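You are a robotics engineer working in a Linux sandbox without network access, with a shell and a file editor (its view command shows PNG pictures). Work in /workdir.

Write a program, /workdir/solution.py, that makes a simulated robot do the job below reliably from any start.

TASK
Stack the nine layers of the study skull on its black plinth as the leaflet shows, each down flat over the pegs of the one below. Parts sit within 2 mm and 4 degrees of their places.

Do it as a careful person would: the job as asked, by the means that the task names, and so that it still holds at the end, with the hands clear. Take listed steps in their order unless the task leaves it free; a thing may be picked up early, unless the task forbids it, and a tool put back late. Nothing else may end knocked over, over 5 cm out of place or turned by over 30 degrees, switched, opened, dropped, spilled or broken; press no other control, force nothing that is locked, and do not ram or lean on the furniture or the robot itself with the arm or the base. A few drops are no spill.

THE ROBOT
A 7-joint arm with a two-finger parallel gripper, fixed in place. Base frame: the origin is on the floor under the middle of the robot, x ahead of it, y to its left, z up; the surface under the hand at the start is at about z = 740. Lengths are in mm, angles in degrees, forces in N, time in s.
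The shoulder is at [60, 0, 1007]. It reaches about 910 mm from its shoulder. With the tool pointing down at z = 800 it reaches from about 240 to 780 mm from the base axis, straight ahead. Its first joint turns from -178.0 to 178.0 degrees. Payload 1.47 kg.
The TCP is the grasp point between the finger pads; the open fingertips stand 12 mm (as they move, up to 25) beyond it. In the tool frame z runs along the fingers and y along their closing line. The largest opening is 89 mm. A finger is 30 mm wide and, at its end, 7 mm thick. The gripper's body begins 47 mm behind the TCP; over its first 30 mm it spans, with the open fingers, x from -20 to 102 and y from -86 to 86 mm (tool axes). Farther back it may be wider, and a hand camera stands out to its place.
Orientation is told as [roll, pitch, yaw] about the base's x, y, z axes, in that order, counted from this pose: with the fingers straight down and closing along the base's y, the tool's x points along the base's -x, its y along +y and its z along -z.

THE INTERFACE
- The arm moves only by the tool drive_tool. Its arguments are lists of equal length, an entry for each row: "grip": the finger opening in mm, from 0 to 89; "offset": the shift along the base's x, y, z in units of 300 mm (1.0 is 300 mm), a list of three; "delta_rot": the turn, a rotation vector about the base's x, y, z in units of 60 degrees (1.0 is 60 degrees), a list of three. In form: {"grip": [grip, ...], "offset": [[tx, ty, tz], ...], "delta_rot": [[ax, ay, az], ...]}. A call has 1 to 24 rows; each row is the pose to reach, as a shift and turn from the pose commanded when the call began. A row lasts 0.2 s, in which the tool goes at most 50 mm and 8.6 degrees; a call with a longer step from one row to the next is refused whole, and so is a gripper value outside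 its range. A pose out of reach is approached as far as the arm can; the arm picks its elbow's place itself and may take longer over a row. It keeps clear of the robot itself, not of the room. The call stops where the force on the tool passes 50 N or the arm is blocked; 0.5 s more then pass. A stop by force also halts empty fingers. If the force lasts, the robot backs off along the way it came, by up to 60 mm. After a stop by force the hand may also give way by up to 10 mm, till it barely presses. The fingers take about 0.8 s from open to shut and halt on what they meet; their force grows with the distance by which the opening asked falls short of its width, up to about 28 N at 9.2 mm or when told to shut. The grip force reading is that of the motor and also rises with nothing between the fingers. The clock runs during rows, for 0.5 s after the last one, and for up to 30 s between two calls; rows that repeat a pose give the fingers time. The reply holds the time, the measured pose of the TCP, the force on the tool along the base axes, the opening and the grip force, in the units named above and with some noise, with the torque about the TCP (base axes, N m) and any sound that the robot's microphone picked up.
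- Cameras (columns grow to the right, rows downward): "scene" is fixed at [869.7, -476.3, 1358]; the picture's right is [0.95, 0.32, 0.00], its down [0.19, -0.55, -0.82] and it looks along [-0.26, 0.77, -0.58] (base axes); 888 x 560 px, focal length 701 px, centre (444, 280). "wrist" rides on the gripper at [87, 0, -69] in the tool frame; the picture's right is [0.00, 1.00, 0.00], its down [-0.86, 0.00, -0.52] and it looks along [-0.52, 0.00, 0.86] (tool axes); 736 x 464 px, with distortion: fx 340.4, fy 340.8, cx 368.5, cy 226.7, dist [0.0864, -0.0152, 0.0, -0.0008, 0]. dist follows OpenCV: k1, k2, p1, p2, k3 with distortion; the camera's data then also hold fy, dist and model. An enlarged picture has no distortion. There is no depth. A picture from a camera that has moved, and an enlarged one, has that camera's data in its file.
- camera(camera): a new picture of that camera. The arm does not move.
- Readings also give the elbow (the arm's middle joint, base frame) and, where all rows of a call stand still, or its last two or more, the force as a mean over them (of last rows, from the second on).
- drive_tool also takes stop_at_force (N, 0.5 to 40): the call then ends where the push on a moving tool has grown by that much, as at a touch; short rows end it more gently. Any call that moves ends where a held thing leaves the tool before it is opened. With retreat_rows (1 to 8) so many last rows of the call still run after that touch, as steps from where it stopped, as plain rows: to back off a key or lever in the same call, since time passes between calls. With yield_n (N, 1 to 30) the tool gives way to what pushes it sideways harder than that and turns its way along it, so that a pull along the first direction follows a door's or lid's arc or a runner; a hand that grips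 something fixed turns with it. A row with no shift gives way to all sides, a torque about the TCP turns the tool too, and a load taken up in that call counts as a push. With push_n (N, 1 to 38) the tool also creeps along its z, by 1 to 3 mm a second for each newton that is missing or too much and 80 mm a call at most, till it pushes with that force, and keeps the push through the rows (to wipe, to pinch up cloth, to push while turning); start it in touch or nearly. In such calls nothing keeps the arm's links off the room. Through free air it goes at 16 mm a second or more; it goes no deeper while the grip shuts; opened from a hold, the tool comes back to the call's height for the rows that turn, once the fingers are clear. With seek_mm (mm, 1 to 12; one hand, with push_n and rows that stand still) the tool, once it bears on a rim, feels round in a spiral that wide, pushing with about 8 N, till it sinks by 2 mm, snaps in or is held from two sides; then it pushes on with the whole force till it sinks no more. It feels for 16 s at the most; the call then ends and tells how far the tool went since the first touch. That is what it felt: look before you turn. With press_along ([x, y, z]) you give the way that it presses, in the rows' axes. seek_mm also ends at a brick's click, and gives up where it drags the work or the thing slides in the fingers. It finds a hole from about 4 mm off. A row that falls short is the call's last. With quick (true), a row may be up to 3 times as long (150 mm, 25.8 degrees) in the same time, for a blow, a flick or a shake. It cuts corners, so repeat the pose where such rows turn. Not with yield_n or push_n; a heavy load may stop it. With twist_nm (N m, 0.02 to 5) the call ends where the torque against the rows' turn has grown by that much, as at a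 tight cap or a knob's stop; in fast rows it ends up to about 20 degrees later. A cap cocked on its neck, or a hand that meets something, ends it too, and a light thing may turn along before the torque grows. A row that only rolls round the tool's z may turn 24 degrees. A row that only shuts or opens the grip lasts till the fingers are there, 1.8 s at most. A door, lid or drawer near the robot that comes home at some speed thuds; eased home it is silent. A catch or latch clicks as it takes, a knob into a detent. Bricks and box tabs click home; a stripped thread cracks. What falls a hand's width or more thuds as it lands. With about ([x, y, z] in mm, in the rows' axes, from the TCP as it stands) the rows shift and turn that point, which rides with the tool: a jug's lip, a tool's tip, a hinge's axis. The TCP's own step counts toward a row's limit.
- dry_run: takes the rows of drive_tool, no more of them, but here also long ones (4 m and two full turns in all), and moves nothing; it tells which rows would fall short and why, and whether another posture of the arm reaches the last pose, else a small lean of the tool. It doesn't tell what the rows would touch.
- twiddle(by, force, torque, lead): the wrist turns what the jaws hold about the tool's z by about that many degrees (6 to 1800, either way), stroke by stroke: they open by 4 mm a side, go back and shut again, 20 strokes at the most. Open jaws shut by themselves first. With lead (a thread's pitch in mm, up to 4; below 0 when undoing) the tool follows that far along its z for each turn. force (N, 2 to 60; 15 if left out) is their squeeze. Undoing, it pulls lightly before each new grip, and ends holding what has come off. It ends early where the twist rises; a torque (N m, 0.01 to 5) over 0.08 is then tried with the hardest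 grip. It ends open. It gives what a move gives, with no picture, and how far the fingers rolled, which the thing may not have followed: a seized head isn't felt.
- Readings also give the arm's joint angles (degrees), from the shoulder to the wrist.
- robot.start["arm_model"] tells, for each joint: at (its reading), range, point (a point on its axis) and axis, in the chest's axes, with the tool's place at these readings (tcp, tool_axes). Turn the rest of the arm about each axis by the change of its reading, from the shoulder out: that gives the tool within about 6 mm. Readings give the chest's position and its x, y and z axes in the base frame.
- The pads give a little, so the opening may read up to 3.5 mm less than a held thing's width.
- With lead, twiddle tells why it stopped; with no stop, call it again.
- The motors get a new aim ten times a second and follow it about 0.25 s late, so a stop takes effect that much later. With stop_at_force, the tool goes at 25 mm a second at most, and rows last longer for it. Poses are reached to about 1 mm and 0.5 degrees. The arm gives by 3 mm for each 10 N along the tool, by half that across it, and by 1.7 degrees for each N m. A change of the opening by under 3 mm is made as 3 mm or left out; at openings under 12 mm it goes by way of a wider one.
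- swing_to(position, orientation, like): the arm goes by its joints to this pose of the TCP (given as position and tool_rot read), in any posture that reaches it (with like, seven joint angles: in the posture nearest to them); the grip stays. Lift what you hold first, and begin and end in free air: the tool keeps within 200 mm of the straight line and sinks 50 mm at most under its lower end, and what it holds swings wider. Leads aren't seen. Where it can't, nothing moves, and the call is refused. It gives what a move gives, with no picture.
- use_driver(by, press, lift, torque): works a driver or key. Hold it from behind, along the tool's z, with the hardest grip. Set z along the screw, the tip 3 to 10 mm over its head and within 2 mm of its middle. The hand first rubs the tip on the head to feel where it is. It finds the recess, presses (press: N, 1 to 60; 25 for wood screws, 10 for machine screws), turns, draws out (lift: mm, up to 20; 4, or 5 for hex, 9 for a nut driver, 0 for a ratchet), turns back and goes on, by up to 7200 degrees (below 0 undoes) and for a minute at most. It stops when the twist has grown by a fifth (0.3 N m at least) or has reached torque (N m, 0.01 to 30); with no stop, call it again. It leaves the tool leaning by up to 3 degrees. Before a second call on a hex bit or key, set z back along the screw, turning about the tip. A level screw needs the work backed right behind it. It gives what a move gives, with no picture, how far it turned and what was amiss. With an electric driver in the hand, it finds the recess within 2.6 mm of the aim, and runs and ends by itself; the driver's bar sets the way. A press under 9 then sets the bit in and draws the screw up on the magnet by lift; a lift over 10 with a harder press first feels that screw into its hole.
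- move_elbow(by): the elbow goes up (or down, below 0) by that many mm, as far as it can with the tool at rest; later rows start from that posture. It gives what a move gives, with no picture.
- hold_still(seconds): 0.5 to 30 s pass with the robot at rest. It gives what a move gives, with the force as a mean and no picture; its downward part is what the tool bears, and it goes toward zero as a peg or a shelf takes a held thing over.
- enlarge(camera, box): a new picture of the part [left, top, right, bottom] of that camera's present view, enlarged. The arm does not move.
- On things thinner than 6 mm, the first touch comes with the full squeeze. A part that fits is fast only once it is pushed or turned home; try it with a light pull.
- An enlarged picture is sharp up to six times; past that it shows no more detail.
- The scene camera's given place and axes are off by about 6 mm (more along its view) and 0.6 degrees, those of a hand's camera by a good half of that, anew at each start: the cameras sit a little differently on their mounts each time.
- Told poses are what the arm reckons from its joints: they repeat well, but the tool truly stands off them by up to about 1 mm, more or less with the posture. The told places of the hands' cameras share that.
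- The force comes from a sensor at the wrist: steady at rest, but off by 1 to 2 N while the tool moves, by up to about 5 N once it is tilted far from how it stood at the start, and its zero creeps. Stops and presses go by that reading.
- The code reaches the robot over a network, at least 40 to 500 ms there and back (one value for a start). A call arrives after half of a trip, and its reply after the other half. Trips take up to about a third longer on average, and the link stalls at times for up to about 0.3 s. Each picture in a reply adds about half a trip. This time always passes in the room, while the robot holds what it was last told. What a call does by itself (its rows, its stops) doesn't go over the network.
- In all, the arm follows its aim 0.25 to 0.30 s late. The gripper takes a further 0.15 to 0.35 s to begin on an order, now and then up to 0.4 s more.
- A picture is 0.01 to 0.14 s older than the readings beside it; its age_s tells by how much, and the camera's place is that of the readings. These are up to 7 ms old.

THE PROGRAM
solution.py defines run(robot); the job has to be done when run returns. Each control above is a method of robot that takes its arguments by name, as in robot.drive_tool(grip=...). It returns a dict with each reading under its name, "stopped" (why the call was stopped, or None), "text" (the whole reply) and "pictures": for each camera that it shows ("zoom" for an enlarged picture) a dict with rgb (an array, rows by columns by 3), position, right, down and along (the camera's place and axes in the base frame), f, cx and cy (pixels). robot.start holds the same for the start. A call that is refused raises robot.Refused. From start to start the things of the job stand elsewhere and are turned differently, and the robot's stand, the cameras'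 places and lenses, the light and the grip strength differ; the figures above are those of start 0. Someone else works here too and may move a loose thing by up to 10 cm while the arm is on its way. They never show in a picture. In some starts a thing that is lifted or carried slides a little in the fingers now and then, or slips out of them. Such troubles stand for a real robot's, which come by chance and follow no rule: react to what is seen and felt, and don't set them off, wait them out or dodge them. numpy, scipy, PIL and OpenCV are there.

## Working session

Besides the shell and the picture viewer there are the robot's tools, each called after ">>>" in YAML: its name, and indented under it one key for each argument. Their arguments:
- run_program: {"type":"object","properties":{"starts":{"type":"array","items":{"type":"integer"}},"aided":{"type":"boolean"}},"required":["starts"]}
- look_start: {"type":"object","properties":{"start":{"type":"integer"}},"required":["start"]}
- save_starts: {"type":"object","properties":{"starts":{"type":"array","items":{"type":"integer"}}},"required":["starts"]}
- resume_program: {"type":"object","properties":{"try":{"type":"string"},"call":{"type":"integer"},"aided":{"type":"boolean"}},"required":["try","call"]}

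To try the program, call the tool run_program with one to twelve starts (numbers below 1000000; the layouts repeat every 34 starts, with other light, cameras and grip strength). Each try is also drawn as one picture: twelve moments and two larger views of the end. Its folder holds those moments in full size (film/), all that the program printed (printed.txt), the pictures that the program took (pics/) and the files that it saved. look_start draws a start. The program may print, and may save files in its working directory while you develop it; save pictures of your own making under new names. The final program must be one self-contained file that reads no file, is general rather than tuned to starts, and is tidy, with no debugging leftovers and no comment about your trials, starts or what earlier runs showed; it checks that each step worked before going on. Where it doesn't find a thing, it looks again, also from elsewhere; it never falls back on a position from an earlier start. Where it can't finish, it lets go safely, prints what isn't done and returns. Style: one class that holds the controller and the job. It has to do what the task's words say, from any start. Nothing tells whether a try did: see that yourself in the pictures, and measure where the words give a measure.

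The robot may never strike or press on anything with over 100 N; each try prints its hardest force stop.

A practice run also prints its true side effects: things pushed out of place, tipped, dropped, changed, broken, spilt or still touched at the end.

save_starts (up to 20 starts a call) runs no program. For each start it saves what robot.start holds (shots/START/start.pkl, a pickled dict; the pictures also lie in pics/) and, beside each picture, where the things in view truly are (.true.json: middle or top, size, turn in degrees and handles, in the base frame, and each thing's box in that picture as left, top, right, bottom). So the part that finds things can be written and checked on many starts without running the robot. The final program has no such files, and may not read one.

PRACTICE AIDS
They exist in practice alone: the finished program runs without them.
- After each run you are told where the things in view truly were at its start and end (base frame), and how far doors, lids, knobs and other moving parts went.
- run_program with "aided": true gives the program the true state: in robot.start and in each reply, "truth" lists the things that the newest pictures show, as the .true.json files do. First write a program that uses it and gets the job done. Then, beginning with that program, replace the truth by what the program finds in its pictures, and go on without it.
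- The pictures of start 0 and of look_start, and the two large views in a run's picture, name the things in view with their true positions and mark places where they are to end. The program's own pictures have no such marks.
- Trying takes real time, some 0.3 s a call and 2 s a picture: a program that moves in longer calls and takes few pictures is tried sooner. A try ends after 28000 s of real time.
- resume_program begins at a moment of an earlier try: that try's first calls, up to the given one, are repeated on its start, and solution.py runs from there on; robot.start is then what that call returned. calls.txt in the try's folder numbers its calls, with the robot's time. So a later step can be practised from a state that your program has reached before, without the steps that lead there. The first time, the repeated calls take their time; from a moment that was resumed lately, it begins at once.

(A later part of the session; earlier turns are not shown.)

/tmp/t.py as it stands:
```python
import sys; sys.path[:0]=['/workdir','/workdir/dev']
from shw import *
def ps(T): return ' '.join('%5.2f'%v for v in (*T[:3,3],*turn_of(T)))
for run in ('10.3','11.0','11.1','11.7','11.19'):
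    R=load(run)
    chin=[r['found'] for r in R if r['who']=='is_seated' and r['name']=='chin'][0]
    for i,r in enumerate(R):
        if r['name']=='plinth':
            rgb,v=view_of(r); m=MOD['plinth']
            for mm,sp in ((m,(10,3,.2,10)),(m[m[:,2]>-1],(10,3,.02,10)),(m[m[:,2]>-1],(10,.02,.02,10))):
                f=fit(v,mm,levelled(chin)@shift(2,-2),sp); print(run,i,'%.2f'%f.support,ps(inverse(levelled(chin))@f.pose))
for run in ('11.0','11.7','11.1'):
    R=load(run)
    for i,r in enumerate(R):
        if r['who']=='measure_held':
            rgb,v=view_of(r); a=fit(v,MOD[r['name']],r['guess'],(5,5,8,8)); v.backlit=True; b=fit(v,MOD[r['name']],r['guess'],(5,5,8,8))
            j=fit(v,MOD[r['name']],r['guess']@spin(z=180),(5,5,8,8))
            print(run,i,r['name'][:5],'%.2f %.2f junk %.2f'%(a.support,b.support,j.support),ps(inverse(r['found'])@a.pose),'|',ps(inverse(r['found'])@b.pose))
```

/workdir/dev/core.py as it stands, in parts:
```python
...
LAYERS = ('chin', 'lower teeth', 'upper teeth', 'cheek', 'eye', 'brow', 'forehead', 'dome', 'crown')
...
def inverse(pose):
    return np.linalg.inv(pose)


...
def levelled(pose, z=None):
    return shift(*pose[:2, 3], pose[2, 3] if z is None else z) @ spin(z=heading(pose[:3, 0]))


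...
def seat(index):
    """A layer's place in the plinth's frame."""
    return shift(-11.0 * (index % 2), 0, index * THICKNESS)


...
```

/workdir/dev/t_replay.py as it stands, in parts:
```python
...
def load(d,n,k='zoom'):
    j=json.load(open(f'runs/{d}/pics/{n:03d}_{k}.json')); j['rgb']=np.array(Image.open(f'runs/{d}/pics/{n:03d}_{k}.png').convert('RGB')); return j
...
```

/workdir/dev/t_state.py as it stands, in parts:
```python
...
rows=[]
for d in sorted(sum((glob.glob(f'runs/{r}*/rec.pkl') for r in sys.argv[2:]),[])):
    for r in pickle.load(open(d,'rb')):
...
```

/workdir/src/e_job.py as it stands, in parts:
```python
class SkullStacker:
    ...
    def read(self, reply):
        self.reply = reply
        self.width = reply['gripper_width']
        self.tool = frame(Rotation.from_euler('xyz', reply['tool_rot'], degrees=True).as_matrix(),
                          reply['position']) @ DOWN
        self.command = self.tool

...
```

>>> run_program:
  starts: [264,267,254,226,250,235,232,263]
  aided: true

```text
start 264: the program ran to its end; ended at 678 s after 333 calls; force stops 0; side effects: none; picture: runs/054_start264/film.png
truly, at the start (base frame, mm): skull plinth middle [533.0, -147.0, 751.0], turned -93.0 degrees; chin layer middle [392.0, -311.0, 757.0], turned -90.0 degrees; lower teeth layer middle [588.0, 55.0, 757.0], turned -98.0 degrees; upper teeth layer middle [640.0, -459.0, 757.0], turned 174.0 degrees; cheek layer middle [615.0, -317.0, 757.0], turned -92.0 degrees; eye layer middle [409.0, 26.0, 757.0], turned -98.0 degrees; brow layer middle [374.0, -450.0, 757.0], turned 163.0 degrees; forehead layer middle [667.0, 224.0, 757.0], turned -153.0 degrees; dome layer middle [348.0, 247.0, 756.0], turned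 80.0 degrees; crown layer middle [523.0, 210.0, 762.0], turned -165.0 degrees; skull board middle [512.0, 126.0, 744.0], turned -98.0 degrees
truly, at the end (base frame, mm): skull plinth middle [532.0, -147.0, 751.0], turned -93.0 degrees; chin layer middle [530.0, -147.0, 765.0], turned -92.0 degrees; lower teeth layer middle [538.0, -147.0, 776.0], turned -92.0 degrees; upper teeth layer middle [542.0, -148.0, 787.0], turned -92.0 degrees; cheek layer middle [547.0, -148.0, 799.0], turned -92.0 degrees; eye layer middle [550.0, -148.0, 810.0], turned -92.0 degrees; brow layer middle [549.0, -148.0, 821.0], turned -93.0 degrees; forehead layer middle [552.0, -148.0, 832.0], turned -92.0 degrees; dome layer middle [549.0, -148.0, 842.0], turned -93.0 degrees; crown layer middle [542.0, -148.0, 860.0], turned -93.0 degrees; skull leaflet middle [840.0, -146.0, 873.0], turned -83.0 degrees; layer board middle [480.0, -370.0, 744.0], turned -90.0 degrees; skull board middle [512.0, 126.0, 744.0], turned -98.0 degrees
All nine layers are stacked.
END err [(0.4,0,1),(0.6,0,1),(1.3,0,1),(0.9,0,1),(0.9,0,1),(1.1,0,0),(1.3,0,1),(0.8,0,0),(1.2,0,0)]
real 1251 calls 333 clock 677.8 offsets ['P',[-1.0,0.3],'N',[-0.5,-0.1],[-0.2,-0.3],[0.2,-0.0],[0.5,0.0],[0.9,0.1],'N',[0.6,0.5],[0.0,0.0],[0.6,-0.3],[1.2,0.5],'N',[0.8,0.1],'N',[1.1,0.5],'N',[0.3,-0.2],[1.3,-0.4],'N',[0.1,0.6]]

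start 267: the program ran to its end; ended at 814 s after 393 calls; force stops 0; side effects: none; picture: runs/054_start267/film.png
truly, at the start (base frame, mm): skull plinth middle [390.0, -94.0, 751.0], turned 92.0 degrees; chin layer middle [319.0, -256.0, 757.0], turned 96.0 degrees; lower teeth layer middle [594.0, 104.0, 757.0], turned 16.0 degrees; upper teeth layer middle [550.0, -389.0, 757.0], turned 8.0 degrees; cheek layer middle [523.0, -255.0, 757.0], turned -89.0 degrees; eye layer middle [323.0, 69.0, 757.0], turned 121.0 degrees; brow layer middle [349.0, -408.0, 757.0], turned -110.0 degrees; forehead layer middle [527.0, 266.0, 757.0], turned 165.0 degrees; dome layer middle [306.0, 217.0, 756.0], turned -90.0 degrees; crown layer middle [339.0, 309.0, 754.0], turned -65.0 degrees; skull board middle [427.0, 157.0, 744.0], turned -90.0 degrees; yellow t-shirt middle [532.0, 484.0, 775.0], its own corners (two of the hem, then the upper outer ends) [[507.0, 544.0, 741.0], [554.0, 493.0, 741.0], [520.0, 381.0, 742.0], [492.0, 460.0, 741.0]], the middle of its top edge [511.0, 468.0, 817.0], 17% lying open; skull leaflet middle [783.0, -72.0, 873.0], turned -86.0 degrees
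truly, at the end (base frame, mm): skull plinth middle [388.0, -96.0, 751.0], turned 92.0 degrees; chin layer middle [389.0, -96.0, 765.0], turned 92.0 degrees; lower teeth layer middle [381.0, -97.0, 776.0], turned 92.0 degrees; upper teeth layer middle [376.0, -97.0, 787.0], turned 92.0 degrees; cheek layer middle [372.0, -97.0, 799.0], turned 92.0 degrees; eye layer middle [368.0, -98.0, 810.0], turned 92.0 degrees; brow layer middle [369.0, -98.0, 821.0], turned 92.0 degrees; forehead layer middle [366.0, -98.0, 832.0], turned 92.0 degrees; dome layer middle [369.0, -97.0, 842.0], turned 92.0 degrees; crown layer middle [376.0, -97.0, 860.0], turned 92.0 degrees; layer board middle [435.0, -315.0, 744.0], turned -89.0 degrees; skull board middle [427.0, 157.0, 744.0], turned -90.0 degrees
Trouble: the cheek layer has slipped out of the fingers.
Trouble: the brow layer has slipped out of the fingers.
All nine layers are stacked.
END err [(0.7,0,0),(1.1,0,0),(1.0,0,0),(0.4,0,0),(1.6,0,0),(1.5,0,0),(1.4,0,0),(1.3,0,0),(1.2,0,0)]
real 1574 calls 393 clock 813.5 offsets ['P','P',[0.4,-0.2],'P',[-0.5,-0.4],[-0.6,0.5],[0.5,-0.5],'P',[-1.0,-1.2],'N',[-0.0,0.1],[0.3,0.6],[0.3,-1.3],'N',[0.5,-0.3],[-0.0,-0.9],'N',[-0.5,-0.7],'N',[-0.6,-1.0],'N',[-0.2,-0.3],'P','S',[-0.6,-2.4],'N',[-0.7,0.0]]

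start 254: the program ran to its end; ended at 519 s after 243 calls; force stops 0; side effects: none; picture: runs/054_start254/film.png
truly, at the start (base frame, mm): skull plinth middle [583.0, 328.0, 751.0], turned -137.0 degrees; chin layer middle [576.0, 62.0, 757.0], turned -49.0 degrees; lower teeth layer middle [475.0, 459.0, 757.0], turned 118.0 degrees; upper teeth layer middle [783.0, 85.0, 757.0], turned -49.0 degrees; cheek layer middle [709.0, 177.0, 757.0], turned -49.0 degrees; eye layer middle [356.0, 210.0, 754.0], turned -61.0 degrees; brow layer middle [658.0, -56.0, 757.0], turned -20.0 degrees; forehead layer middle [361.0, 577.0, 757.0], turned 159.0 degrees; dome layer middle [238.0, 491.0, 755.0], turned -177.0 degrees; crown layer middle [394.0, 352.0, 762.0], turned -27.0 degrees; skull board middle [339.0, 410.0, 744.0], turned -45.0 degrees; yellow t-shirt middle [175.0, 718.0, 775.0], its own corners (two of the hem, then the upper outer ends) [[115.0, 743.0, 741.0], [184.0, 740.0, 741.0], [240.0, 637.0, 742.0], [164.0, 673.0, 741.0]], the middle of its top edge [172.0, 692.0, 817.0], 17% lying open
truly, at the end (base frame, mm): skull plinth middle [583.0, 328.0, 751.0], turned -137.0 degrees; upper teeth layer middle [591.0, 320.0, 787.0], turned -137.0 degrees; cheek layer middle [594.0, 316.0, 799.0], turned -137.0 degrees; eye layer middle [597.0, 314.0, 810.0], turned -137.0 degrees; brow layer middle [597.0, 315.0, 821.0], turned -138.0 degrees; forehead layer middle [598.0, 312.0, 832.0], turned -138.0 degrees; dome layer middle [596.0, 315.0, 842.0], turned -138.0 degrees; crown layer middle [591.0, 320.0, 860.0], turned -138.0 degrees; skull leaflet middle [711.0, 537.0, 873.0], turned -37.0 degrees; layer board middle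 [681.0, 75.0, 744.0], turned -49.0 degrees; skull board middle [339.0, 410.0, 744.0], turned -45.0 degrees
All nine layers are stacked.
END err [(1.1,0,0),(0.8,0,0),(0.5,0,0),(0.4,0,0),(1.0,0,0),(1.5,0,-1),(0.6,0,-1),(1.0,0,-1),(0.7,0,-1)]
real 789 calls 243 clock 518.4 offsets [[0.0,0.1],[-0.4,-0.3],[-0.8,0.1],[0.2,-0.2],[0.4,-0.2],[-0.6,0.0],[-0.1,0.1],[0.1,-0.2],[0.6,-0.1]]

start 226: the program ran to its end; ended at 824 s after 352 calls; force stops 0; side effects: none; picture: runs/054_start226/film.png
truly, at the start (base frame, mm): skull plinth middle [533.0, -241.0, 751.0], turned 69.0 degrees; chin layer middle [416.0, -431.0, 757.0], turned -86.0 degrees; lower teeth layer middle [571.0, -42.0, 757.0], turned -89.0 degrees; upper teeth layer middle [595.0, -537.0, 757.0], turned -86.0 degrees; cheek layer middle [591.0, -419.0, 757.0], turned -86.0 degrees; eye layer middle [397.0, -46.0, 757.0], turned -89.0 degrees; brow layer middle [420.0, -549.0, 757.0], turned -86.0 degrees; forehead layer middle [672.0, 89.0, 755.0], turned 102.0 degrees; dome layer middle [350.0, 86.0, 756.0], turned 83.0 degrees; crown layer middle [489.0, 164.0, 754.0], turned 54.0 degrees; skull board middle [484.0, 15.0, 744.0], turned -89.0 degrees; skull leaflet middle [826.0, -253.0, 873.0], turned -86.0 degrees
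truly, at the end (base frame, mm): skull plinth middle [533.0, -241.0, 751.0], turned 69.0 degrees; chin layer middle [535.0, -242.0, 765.0], turned 70.0 degrees; lower teeth layer middle [528.0, -239.0, 776.0], turned 70.0 degrees; upper teeth layer middle [523.0, -237.0, 787.0], turned 70.0 degrees; cheek layer middle [519.0, -235.0, 799.0], turned 70.0 degrees; eye layer middle [516.0, -235.0, 810.0], turned 70.0 degrees; brow layer middle [517.0, -235.0, 821.0], turned 70.0 degrees; forehead layer middle [514.0, -234.0, 832.0], turned 70.0 degrees; dome layer middle [517.0, -235.0, 842.0], turned 70.0 degrees; crown layer middle [524.0, -238.0, 860.0], turned 70.0 degrees; skull leaflet middle [826.0, -253.0, 873.0], turned -86.0 degrees; layer board middle [508.0, -484.0, 744.0], turned -86.0 degrees; skull board middle [484.0, 15.0, 744.0], turned -89.0 degrees
Trouble: the fingers did not get hold of the chin layer.
All nine layers are stacked.
END err [(0.6,0,1),(1.0,0,1),(0.5,0,1),(0.9,0,1),(0.9,0,1),(0.9,0,1),(1.1,0,1),(0.8,0,1),(1.9,0,1)]
real 1211 calls 352 clock 823.3 offsets [[0.4,0.3],[-0.4,0.6],[0.1,0.1],[1.0,0.2],'N',[0.2,-0.3],[-0.1,-0.7],[0.1,-0.3],[-0.4,0.1],[-0.6,-0.8],'N',[0.4,-0.5],[0.3,-0.8],'N',[0.6,-0.6]]

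start 250: the program ran to its end; ended at 540 s after 276 calls; force stops 0; side effects: none; picture: runs/054_start250/film.png
truly, at the start (base frame, mm): skull plinth middle [361.0, -228.0, 751.0], turned -86.0 degrees; chin layer middle [379.0, -405.0, 757.0], turned -92.0 degrees; lower teeth layer middle [558.0, -84.0, 757.0], turned -31.0 degrees; upper teeth layer middle [584.0, -544.0, 757.0], turned 179.0 degrees; cheek layer middle [555.0, -411.0, 757.0], turned -92.0 degrees; eye layer middle [418.0, -24.0, 757.0], turned -5.0 degrees; brow layer middle [371.0, -523.0, 757.0], turned -92.0 degrees; forehead layer middle [606.0, 130.0, 754.0], turned -93.0 degrees; dome layer middle [308.0, 59.0, 756.0], turned -90.0 degrees; crown layer middle [415.0, 164.0, 754.0], turned -71.0 degrees; layer board middle [465.0, -467.0, 744.0], turned -92.0 degrees; skull board middle [430.0, 0.0, 744.0], turned -90.0 degrees
truly, at the end (base frame, mm): skull plinth middle [361.0, -228.0, 751.0], turned -86.0 degrees; chin layer middle [360.0, -228.0, 765.0], turned -85.0 degrees; lower teeth layer middle [368.0, -228.0, 776.0], turned -85.0 degrees; upper teeth layer middle [373.0, -228.0, 787.0], turned -85.0 degrees; cheek layer middle [378.0, -227.0, 799.0], turned -85.0 degrees; eye layer middle [381.0, -226.0, 810.0], turned -85.0 degrees; brow layer middle [379.0, -227.0, 821.0], turned -85.0 degrees; forehead layer middle [383.0, -227.0, 832.0], turned -86.0 degrees; dome layer middle [379.0, -227.0, 842.0], turned -85.0 degrees; crown layer middle [373.0, -228.0, 860.0], turned -85.0 degrees; skull board middle [430.0, 0.0, 744.0], turned -90.0 degrees; layer board middle [465.0, -467.0, 744.0], turned -92.0 degrees
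All nine layers are stacked.
END err [(0.7,0,1),(0.7,0,1),(1.0,0,1),(1.1,0,1),(1.2,0,1),(0.6,0,1),(0.9,0,0),(0.2,0,1),(0.9,0,1)]
real 928 calls 276 clock 539.5 offsets [[-0.4,0.3],[0.4,0.5],[0.1,-1.0],'N',[0.0,0.6],[-0.0,-0.0],[0.2,0.7],[-0.1,-0.2],[-0.2,0.3],[0.5,-0.7],'N',[0.7,0.3],'N',[0.3,0.3],[0.2,0.3]]

start 235: the program ran to its end; ended at 589 s after 293 calls; force stops 0; side effects: none; picture: runs/054_start235/film.png
truly, at the start (base frame, mm): skull plinth middle [487.0, -296.0, 751.0], turned 90.0 degrees; chin layer middle [432.0, -488.0, 757.0], turned -86.0 degrees; lower teeth layer middle [557.0, -132.0, 757.0], turned 136.0 degrees; upper teeth layer middle [611.0, -595.0, 757.0], turned -86.0 degrees; cheek layer middle [607.0, -477.0, 757.0], turned -86.0 degrees; eye layer middle [385.0, -131.0, 757.0], turned 32.0 degrees; brow layer middle [435.0, -606.0, 757.0], turned -86.0 degrees; forehead layer middle [671.0, 36.0, 755.0], turned -18.0 degrees; dome layer middle [347.0, 15.0, 756.0], turned 106.0 degrees; crown layer middle [483.0, 79.0, 760.0], turned 110.0 degrees
truly, at the end (base frame, mm): skull plinth middle [487.0, -296.0, 751.0], turned 90.0 degrees; chin layer middle [489.0, -296.0, 765.0], turned 90.0 degrees; lower teeth layer middle [480.0, -296.0, 776.0], turned 90.0 degrees; upper teeth layer middle [476.0, -296.0, 787.0], turned 90.0 degrees; cheek layer middle [471.0, -296.0, 799.0], turned 90.0 degrees; eye layer middle [468.0, -296.0, 810.0], turned 90.0 degrees; brow layer middle [469.0, -296.0, 821.0], turned 90.0 degrees; forehead layer middle [466.0, -296.0, 832.0], turned 90.0 degrees; dome layer middle [469.0, -296.0, 842.0], turned 90.0 degrees; crown layer middle [476.0, -296.0,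 860.0], turned 90.0 degrees; skull board middle [473.0, -51.0, 744.0], turned -96.0 degrees; layer board middle [523.0, -542.0, 744.0], turned -86.0 degrees; skull leaflet middle [840.0, -298.0, 873.0], turned -86.0 degrees
Trouble: the forehead layer has slipped out of the fingers.
All nine layers are stacked.
END err [(0.4,0,0),(0.6,0,0),(0.3,0,0),(0.1,0,0),(0.3,0,0),(0.3,0,0),(0.4,0,0),(0.2,0,0),(0.4,0,0)]
real 915 calls 293 clock 588.6 offsets [[0.2,0.3],[-0.2,-0.4],[-0.0,0.2],[0.3,0.5],[-0.7,0.5],'N',[-0.4,-1.1],'N',[0.4,-0.5],[0.7,-0.2],[-0.3,0.3],[-0.2,-0.0],[0.6,-0.0]]

start 232: the program ran to its end; ended at 678 s after 330 calls; force stops 0; side effects: none; picture: runs/054_start232/film.png
truly, at the start (base frame, mm): skull plinth middle [520.0, 237.0, 751.0], turned -57.0 degrees; chin layer middle [577.0, 65.0, 757.0], turned -45.0 degrees; lower teeth layer middle [489.0, 443.0, 757.0], turned 156.0 degrees; upper teeth layer middle [783.0, 103.0, 757.0], turned -45.0 degrees; cheek layer middle [702.0, 189.0, 757.0], turned -45.0 degrees; eye layer middle [344.0, 315.0, 757.0], turned -128.0 degrees; brow layer middle [658.0, -21.0, 757.0], turned -45.0 degrees; forehead layer middle [361.0, 629.0, 754.0], turned 97.0 degrees; dome layer middle [148.0, 414.0, 754.0], turned 38.0 degrees; crown layer middle [249.0, 445.0, 762.0], turned 139.0 degrees; layer board middle [681.0, 85.0, 744.0], turned -45.0 degrees
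truly, at the end (base frame, mm): skull plinth middle [520.0, 237.0, 751.0], turned -57.0 degrees; chin layer middle [518.0, 236.0, 765.0], turned -57.0 degrees; lower teeth layer middle [524.0, 241.0, 776.0], turned -57.0 degrees; upper teeth layer middle [528.0, 243.0, 787.0], turned -57.0 degrees; cheek layer middle [532.0, 246.0, 799.0], turned -57.0 degrees; eye layer middle [534.0, 248.0, 810.0], turned -57.0 degrees; brow layer middle [533.0, 247.0, 821.0], turned -57.0 degrees; forehead layer middle [536.0, 249.0, 832.0], turned -57.0 degrees; dome layer middle [534.0, 247.0, 842.0], turned -57.0 degrees; crown layer middle [528.0, 243.0, 860.0], turned -57.0 degrees; layer board middle [681.0, 85.0, 744.0], turned -45.0 degrees; skull board middle [339.0, 410.0, 744.0], turned -45.0 degrees; skull leaflet middle [801.0, 461.0, 873.0], turned -54.0 degrees
Trouble: the lower teeth layer has slipped out of the fingers.
All nine layers are stacked.
END err [(0.6,0,0),(1.5,0,0),(1.5,0,0),(1.4,0,0),(1.8,0,0),(1.9,0,0),(1.9,0,0),(1.2,0,0),(1.6,0,0)]
real 1063 calls 330 clock 677.3 offsets [[-1.0,0.4],'N',[-0.5,-0.2],[-0.1,-0.3],[0.2,0.1],[0.4,-0.5],[0.9,-0.1],'N',[-0.2,0.2],[0.5,0.7],'N',[0.5,0.2],[0.1,-0.6],[0.0,0.5],[0.8,0.8],'N',[0.7,0.0]]

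start 263: the program ran to its end; ended at 663 s after 323 calls; force stops 0; side effects: none; picture: runs/054_start263/film.png
truly, at the start (base frame, mm): skull plinth middle [547.0, 351.0, 751.0], turned -39.0 degrees; chin layer middle [547.0, 101.0, 757.0], turned -42.0 degrees; lower teeth layer middle [420.0, 485.0, 757.0], turned -46.0 degrees; upper teeth layer middle [750.0, 150.0, 757.0], turned -42.0 degrees; cheek layer middle [694.0, 251.0, 757.0], turned -46.0 degrees; eye layer middle [305.0, 349.0, 757.0], turned -179.0 degrees; brow layer middle [653.0, 23.0, 757.0], turned -105.0 degrees; forehead layer middle [404.0, 660.0, 755.0], turned -5.0 degrees; dome layer middle [143.0, 464.0, 756.0], turned 157.0 degrees; crown layer middle [276.0, 549.0, 762.0], turned -63.0 degrees; skull board middle [317.0, 468.0, 744.0], turned -46.0 degrees
truly, at the end (base frame, mm): skull plinth middle [547.0, 351.0, 751.0], turned -39.0 degrees; chin layer middle [545.0, 350.0, 765.0], turned -39.0 degrees; lower teeth layer middle [550.0, 356.0, 776.0], turned -39.0 degrees; upper teeth layer middle [553.0, 360.0, 787.0], turned -39.0 degrees; cheek layer middle [557.0, 364.0, 799.0], turned -39.0 degrees; eye layer middle [558.0, 367.0, 810.0], turned -39.0 degrees; brow layer middle [558.0, 366.0, 821.0], turned -39.0 degrees; forehead layer middle [560.0, 368.0, 832.0], turned -39.0 degrees; dome layer middle [558.0, 365.0, 842.0], turned -39.0 degrees; crown layer middle [554.0, 360.0, 860.0], turned -39.0 degrees; skull leaflet middle [723.0, 531.0, 873.0], turned -54.0 degrees; layer board middle [650.0, 127.0, 744.0], turned -42.0 degrees; skull board middle [317.0, 468.0, 744.0], turned -46.0 degrees
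All nine layers are stacked.
END err [(1.0,0,0),(1.1,0,0),(1.2,0,0),(0.6,0,0),(1.4,0,0),(0.8,0,0),(0.6,0,0),(0.5,0,0),(0.6,0,0)]
real 1136 calls 323 clock 663.1 offsets [[-0.8,0.2],'N',[-0.2,-0.2],[0.2,0.0],[0.7,-0.4],[0.2,0.5],[0.3,-0.0],[1.1,-0.3],'N',[0.2,0.0],[-0.9,0.2],'N',[0.3,-0.8],'N',[-0.1,-0.8],[-0.5,0.9],'N',[0.5,0.1],[-0.0,-0.1]]
```

```bash
cd /workdir && grep -v "^   e" runs/054_start267/trace.txt | grep -A44 "PICK crown" | cut -c1-150 | sed 's/mean force.*//; s/ ff [0-9.]*//' | tail -36; grep "sight_top\|MOUNT\|SEATED" runs/054_start267/trace.txt | cut -c1-130 | grep -v "SEATED \(dome\|foreh\)"; python3 dev/t_state.py q 054
```

```text
   . 351 drive 22 722.5 [353.6, 75.6, 912.7] [0.1, 0.1, 93.3] F [0.0, 0.1, -0.1] w 13.9 q [-7, -32, 21, 154, 12, 57, 91]  
   . 352 drive 13 725.7 [316.0, -0.3, 948.9] [-0.1, 0.0, 32.1] F [0.5, 0.1, -0.6] w 13.9 q [-17, -46, 15, 156, 11, 69, 137]  
 M 124 measure_held crown sup 0.99 sc 0.75 vs guess [0.13, -0.99, 0.64][-0.14, -0.17, -0.02] z 907.34 tilt 0.33
 M 125 sight_top dome sup 1.00 sc 1.00 vs guess [-1.44, -1.76, 0.43][-0.06, -0.03, 0.15] z 834.83 tilt 0.07
   . 355 drive 8 728.5 [376.8, -99.4, 898.9] [-0.2, 0.0, 32.3] F [0.3, 0.2, -0.5] w 13.9 q [-26, -22, 9, 150, 4, 51, 127]  
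   . 356 drive 18 730.9 [376.7, -99.4, 892.2] [-0.2, 0.0, 32.3] F [-0.2, 0.1, 0.6] w 13.9 q [-26, -21, 9, 151, 4, 50, 127] stopped in row 9: t
 feel_down left 12.65 xy [0.35 0.13]
   . 357 drive 22 736.0 [377.6, -100.0, 892.1] [0.0, 0.1, 32.4] F [-0.1, 0.8, 5.7] w 13.9 q [-26, -21, 9, 151, 4, 50, 127]  
   . 358 drive 3 737.2 [376.4, -99.8, 892.1] [0.0, 0.2, 32.3] F [1.2, 0.2, 2.8] w 13.9 q [-26, -21, 9, 151, 4, 50, 127]  
PRESS 0.1
   . 359 drive 2 742.7 [377.5, -96.6, 886.8] [0.1, 0.7, 32.4] F [0.2, 0.1, 0.7] w 13.9 q [-26, -20, 10, 151, 4, 50, 128] stopped in row 2: it 
SEEK ['the tool went since the first touch: [1.2, 3.3, -5.2]'] stopped in row 2: it sank and bears again, or is held from two sides; the commanded pos
   . 360 drive 22 747.8 [376.0, -99.2, 887.1] [0.2, -0.1, 32.4] F [1.0, 1.0, 0.1] w 13.9 q [-26, -21, 9, 152, 4, 49, 126]  
   T moved dome [370.0, -98.0, 842.0] 92.0 -> [368.0, -99.0, 842.0] 92.0 0
   . 361 drive 19 752.2 [376.9, -99.6, 887.0] [0.3, -0.1, 32.4] F [0.5, 1.3, -0.2] w 13.9 q [-27, -21, 9, 151, 4, 49, 126]  
CIRCLE from [0.91 2.67] ends [ 0.31 -0.33] F [0.5, 1.3, -0.2]
   . 362 drive 1 753.4 [376.9, -99.6, 887.0] [0.3, -0.1, 32.4] F [0.4, 0.1, -0.2] w 27.5 q [-27, -21, 9, 151, 4, 49, 127]  
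   . 363 drive 8 755.7 [376.8, -99.3, 912.5] [0.2, -0.1, 32.4] F [0.2, 0.0, -0.4] w 27.5 q [-26, -23, 9, 149, 4, 54, 126]  
   . 364 drive 1 756.9 [376.8, -99.3, 912.5] [0.2, -0.1, 32.4] F [0.2, 0.1, -0.3] w 0.0 q [-26, -23, 9, 149, 4, 54, 126]  
   . 365 drive 1 759.0 [376.8, -99.3, 912.5] [0.2, -0.1, 32.4] F [0.1, 0.2, -0.1] w 88.7 q [-26, -23, 9, 149, 4, 54, 126]  
   . 366 drive 22 764.0 [379.3, -100.0, 941.0] [-0.1, -0.1, 162.7] F [0.2, 0.3, 0.2] w 88.7 q [-5, -25, -12, 145, -6, 60, 5]  
   . 367 drive 2 765.0 [379.3, -99.9, 940.9] [-0.1, -0.1, 162.7] F [0.2, 0.4, 0.4] w 88.7 q [-5, -25, -12, 145, -6, 60, 5]  
 M 126 match_on_pegs crown sup 0.98 sc 0.98 vs guess [-0.1, 0.47, 0.0][-0.0, 0.0, -0.01] z 845.60 tilt 0.00
   . 369 drive 17 769.3 [379.0, -99.8, 940.3] [0.0, 0.1, -117.3] F [0.4, 0.2, -0.1] w 88.7 q [10, -28, -25, 145, -13, 61, -69]  
 M 127 match_on_pegs crown sup 0.95 sc 0.95 vs guess [-0.12, 0.52, 0.0][-0.0, 0.0, -0.01] z 845.60 tilt 0.00
   . 371 drive 16 773.4 [383.5, -98.6, 975.7] [0.0, 10.0, -178.0] F [0.5, 0.3, -0.2] w 88.7 q [-3, -35, -14, 149, -6, 56, -14]  
 M 128 match_on_pegs crown sup 1.00 sc 1.00 vs guess [-0.61, 0.57, -0.0][-0.0, 0.0, -0.01] z 845.60 tilt 0.00
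 M 129 is_seated plinth sup 0.97 sc 0.63 vs guess [0.57, 2.37, -0.0][-0.0, 0.0, 0.12] z 756.00 tilt 0.00
 SEATED crown True [-0.58, -2.37, 0.0][0.0, -0.0, -0.12] trim [ 0.19 -1.04  0.04]
NUDGE crown
   . 374 drive 12 777.7 [377.7, -99.5, 930.4] [0.1, -0.1, 151.9] F [0.3, -0.2, 0.0] w 27.5 q [-9, -25, -8, 147, -4, 58, 14]  
 M 131 match_on_pegs crown sup 0.96 sc 0.96 vs guess [0.04, 0.33, -0.0][-0.0, 0.0, -0.0] z 845.60 tilt 0.00
   . 376 drive 4 779.3 [377.3, -99.8, 903.0] [0.0, 0.1, 151.9] F [0.5, -0.3, 0.2] w 27.5 q [-9, -22, -8, 150, -4, 52, 14]  
   . 377 drive 15 783.0 [377.0, -99.3, 888.2] [0.0, 0.1, 151.9] F [0.4, 0.1, -0.1] w 27.5 q [-9, -21, -9, 151, -4, 49, 14]  
 feel_down left -0.06 xy [-0.22  0.07]
   . 378 drive 1 784.2 [377.1, -99.1, 888.3] [-0.1, 0.1, 151.9] F [0.4, 1.0, 0.1] w 13.9 q [-9, -21, -9, 151, -4, 49, 14]  
MOUNT [2.99, -1.49, -0.0][0.45, -0.05, 0.11]
MOUNT [2.99, -1.49, -3.09][0.45, -0.05, 0.11]
 M 12 sight_top pegs sup 0.92 sc 0.92 vs guess [0.05, 2.11, -1.66][0.01, 0.08, 0.12] z 754.34 tilt 0.08
 M 15 sight_top pegs sup 0.94 sc 0.84 vs guess [-0.71, -2.28, -0.08][0.0, 0.1, -0.03] z 755.92 tilt 0.10
 SEATED chin True [0.36, -0.23, 0.0][0.0, -0.01, 0.01] trim [0. 0. 0.]
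 M 23 sight_top chin sup 0.99 sc 0.99 vs guess [-0.69, -0.87, 0.56][-0.09, 0.17, -0.04] z 756.56 tilt 0.20
 SEATED lower teeth True [-0.46, -0.44, 0.0][0.0, -0.01, 0.02] trim [-0.11 -0.07  0.  ]
 M 31 sight_top lower teeth sup 0.99 sc 0.89 vs guess [-1.03, -0.43, -0.18][-0.27, 0.29, 0.16] z 767.02 tilt 0.39
 SEATED upper teeth True [-0.57, 0.51, 0.0][-0.0, -0.0, 0.17] trim [ 0.02 -0.2   0.04]
 M 51 sight_top upper teeth sup 0.98 sc 0.94 vs guess [-0.14, 0.78, -0.55][-0.29, 0.33, 0.16] z 777.85 tilt 0.43
 SEATED cheek True [0.46, -0.53, 0.0][-0.0, -0.0, 0.0] trim [ 0.2  -0.05  0.04]
 M 59 sight_top cheek sup 0.98 sc 0.98 vs guess [0.3, -2.56, 0.86][-0.33, 0.26, -0.1] z 790.46 tilt 0.43
 SEATED eye True [-0.95, -1.17, 0.0][0.0, -0.0, -0.02] trim [ 0.06 -0.21  0.04]
 SEATED eye True [-0.02, 0.05, 0.0][0.0, -0.0, -0.14] trim [ 0.34 -0.56  0.04]
 M 81 sight_top eye sup 0.96 sc 0.96 vs guess [-0.3, 1.86, -0.44][-0.29, 0.38, -0.19] z 800.36 tilt 0.48
 SEATED brow True [0.28, 0.57, 0.0][-0.0, -0.0, -0.16] trim [ 0.34 -0.56  0.04]
 M 89 sight_top brow sup 0.96 sc 0.96 vs guess [0.12, -0.87, 1.21][-0.26, 0.24, -0.03] z 813.21 tilt 0.35
 M 102 sight_top forehead sup 0.98 sc 0.98 vs guess [0.3, -0.42, 0.95][-0.03, 0.09, -0.18] z 824.15 tilt 0.09
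 M 125 sight_top dome sup 1.00 sc 1.00 vs guess [-1.44, -1.76, 0.43][-0.06, -0.03, 0.15] z 834.83 tilt 0.07
 SEATED crown True [-0.58, -2.37, 0.0][0.0, -0.0, -0.12] trim [ 0.19 -1.04  0.04]
 SEATED crown True [-0.67, 0.02, 0.0][0.0, -0.0, 0.35] trim [-0.19 -0.74  0.04]
chin     11 meas mean [-0.32  0.11 -0.01] sd [0.5  0.23 0.24] true-meas + [-0.24  0.12 -0.1 ] - [ 0.37 -0.18  0.18] vs below 
lower t  8 meas mean [-0.13 -0.08 -0.03] sd [0.29 0.39 0.26] true-meas + [-0.15 -0.05  0.11] - [ 0.32 -0.46  0.39] vs below [ 0.21 -0.18  0.  ]
upper t  9 meas mean [-0.    0.02  0.02] sd [0.41 0.43 0.15] true-meas + [ 0.22  0.19 -0.05] - [ 0.29 -0.36 -0.01] vs below [ 0.26  0.21 -0.11]
cheek    9 meas mean [ 0.37 -0.02  0.04] sd [0.27 0.37 0.2 ] true-meas + [-0.23 -0.1   0.15] - [ 0.26 -0.18  0.2 ] vs below [-0.02 -0.11  0.  ]
eye      13 meas mean [ 0.1  -0.13  0.06] sd [0.55 0.55 0.21] true-meas + [-0.48  0.14  0.18] - [ 0.25 -0.42  0.17] vs below [-0.13  0.11  0.  ]
brow     10 meas mean [0.27 0.05 0.07] sd [0.45 0.32 0.2 ] true-meas + [-0.37 -0.02  0.29] - [ 0.32 -0.41  0.07] vs below [0.19 0.04 0.05]
forehea  11 meas mean [-0.01 -0.27  0.05] sd [0.41 0.5  0.24] true-meas + [-0.35  0.26  0.03] - [ 0.46 -0.23  0.19] vs below [0.22 0.04 0.03]
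dome     18 meas mean [ 0.19 -0.12  0.04] sd [0.55 0.56 0.22] true-meas + [-0.37 -0.3   0.22] - [ 0.22 -0.33  0.53] vs below [-0.21 -0.17  0.03]
crown    12 meas mean [ 0.33 -0.2   0.1 ] sd [0.54 0.79 0.22] true-meas + [ 0.15 -0.44  0.13] - [ 0.23 -0.52  0.02] vs below [ 0.29 -0.15  0.  ]
```

```bash
cd /workdir && cat > dev/t_aim.py <<'EOF'
import sys,pickle,glob; sys.path.insert(0,'dev')
from core import *
E=[];tags=[]
for d in sorted(sum((glob.glob(f'runs/{r}*/rec.pkl') for r in sys.argv[1:]),[])):
    R=[r for r in pickle.load(open(d,'rb')) if r['who']!='state']; prev=None; obl=None; e=[]
    for i,r in enumerate(R):
        if r['who']=='sight_top' and r['found'] is not None: obl=r
        if r['who']=='is_seated' and r['name']=='plinth' and r['found'] is not None:
            m=[q for q in R[i-2:i] if q['who']=='match_on_pegs'][-1]; k=LAYERS.index(m['name']); S=inverse(seat(k))
            cur=dict(k=k,rel=m['guess']@S,end=m['found']@S,off=inverse(r['found'])@m['found']@S)
            if prev and prev['k']==k-1 and obl:
                want=cur['rel']@inverse(cur['off'])@prev['off']
                x=[(inverse(want)@c)[:2,3] for c in (prev['rel'],prev['end'],levelled(obl['found'])@inverse(seat(k-1)))]
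                if np.abs(x).max()<4: e.append(x)
            prev=cur
    if e: E+=e; print(d[5:-8],np.sqrt((np.array(e)**2).mean(0)).round(2).tolist())
E=np.array(E); print(len(E),np.sqrt((E**2).mean(0)).round(2).tolist())
for w in ((.5,.5,0),(.33,.33,.33),(0,.5,.5),(.5,0,.5),(0,.7,.3),(.7,0,.3)):
    x=np.tensordot(w,E,(0,1)); print(w,np.sqrt((x**2).mean(0)).round(2),np.hypot(*x.T).max().round(2))
EOF
python3 dev/t_aim.py 051 054
```

```text
051_start226 [[0.63, 0.52], [0.5, 0.44], [0.47, 0.42]]
051_start236 [[0.22, 0.4], [0.22, 0.26], [0.36, 0.3]]
051_start254 [[0.49, 1.17], [0.81, 0.94], [0.45, 0.38]]
051_start264 [[0.36, 0.35], [0.5, 0.43], [0.69, 0.4]]
051_start267 [[0.85, 0.46], [0.91, 0.41], [0.91, 0.78]]
051_start271 [[0.53, 0.74], [0.49, 0.57], [0.81, 0.58]]
054_start226 [[0.67, 0.34], [0.71, 0.45], [0.49, 0.34]]
054_start232 [[0.25, 0.39], [0.62, 0.37], [0.42, 0.24]]
054_start235 [[0.37, 0.44], [0.21, 0.38], [0.41, 0.36]]
054_start250 [[0.34, 0.4], [0.38, 0.38], [0.29, 0.42]]
054_start254 [[0.88, 0.47], [1.07, 0.38], [0.56, 0.4]]
054_start263 [[0.38, 0.42], [0.43, 0.32], [0.62, 0.32]]
054_start264 [[0.43, 0.29], [0.68, 0.27], [0.82, 0.21]]
054_start267 [[0.54, 0.92], [0.78, 0.65], [0.64, 0.94]]
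112 [[0.53, 0.58], [0.64, 0.48], [0.6, 0.48]]
(0.5, 0.5, 0) [0.48 0.46] 2.26
(0.33, 0.33, 0.33) [0.47 0.4 ] 1.72
(0, 0.5, 0.5) [0.55 0.42] 1.62
(0.5, 0, 0.5) [0.48 0.42] 1.64
(0, 0.7, 0.3) [0.57 0.43] 1.89
(0.7, 0, 0.3) [0.48 0.46] 1.73
```

```bash
cd /workdir && python3 - <<'EOF'
s=open('dev/t_aim.py').read()
s=s.replace("if np.abs(x).max()<4: e.append(x)","""Rt=(inverse(want)@obl['tool'])[:2,:2]; Rt=Rt/np.linalg.norm(Rt,axis=0)
                if np.abs(x).max()<4: e.append(np.array(x)@Rt)""").replace("if e: E+=e; print(d[5:-8],np.sqrt((np.array(e)**2).mean(0)).round(2).tolist())","if e: E+=e; tags.append(np.array(e))")
s+='''
print('mean in tool axes',E.mean(0).round(2).tolist())
for g in (0,.15,.3):
    o=[]
    for e in tags:
        t=np.zeros(2)
        for x in (e[:,0]+e[:,2])/2: o.append(x-t); t+=g*(x-t)
    print(g,np.sqrt((np.array(o)**2).mean(0)).round(2))
'''
open('/tmp/t.py','w').write(s)
EOF
python3 /tmp/t.py 051 054 | tail -4
```

```text
mean in tool axes [[-0.01, -0.09], [-0.13, -0.02], [-0.1, 0.12]]
0 [0.48 0.41]
0.15 [0.49 0.4 ]
0.3 [0.5  0.41]
```

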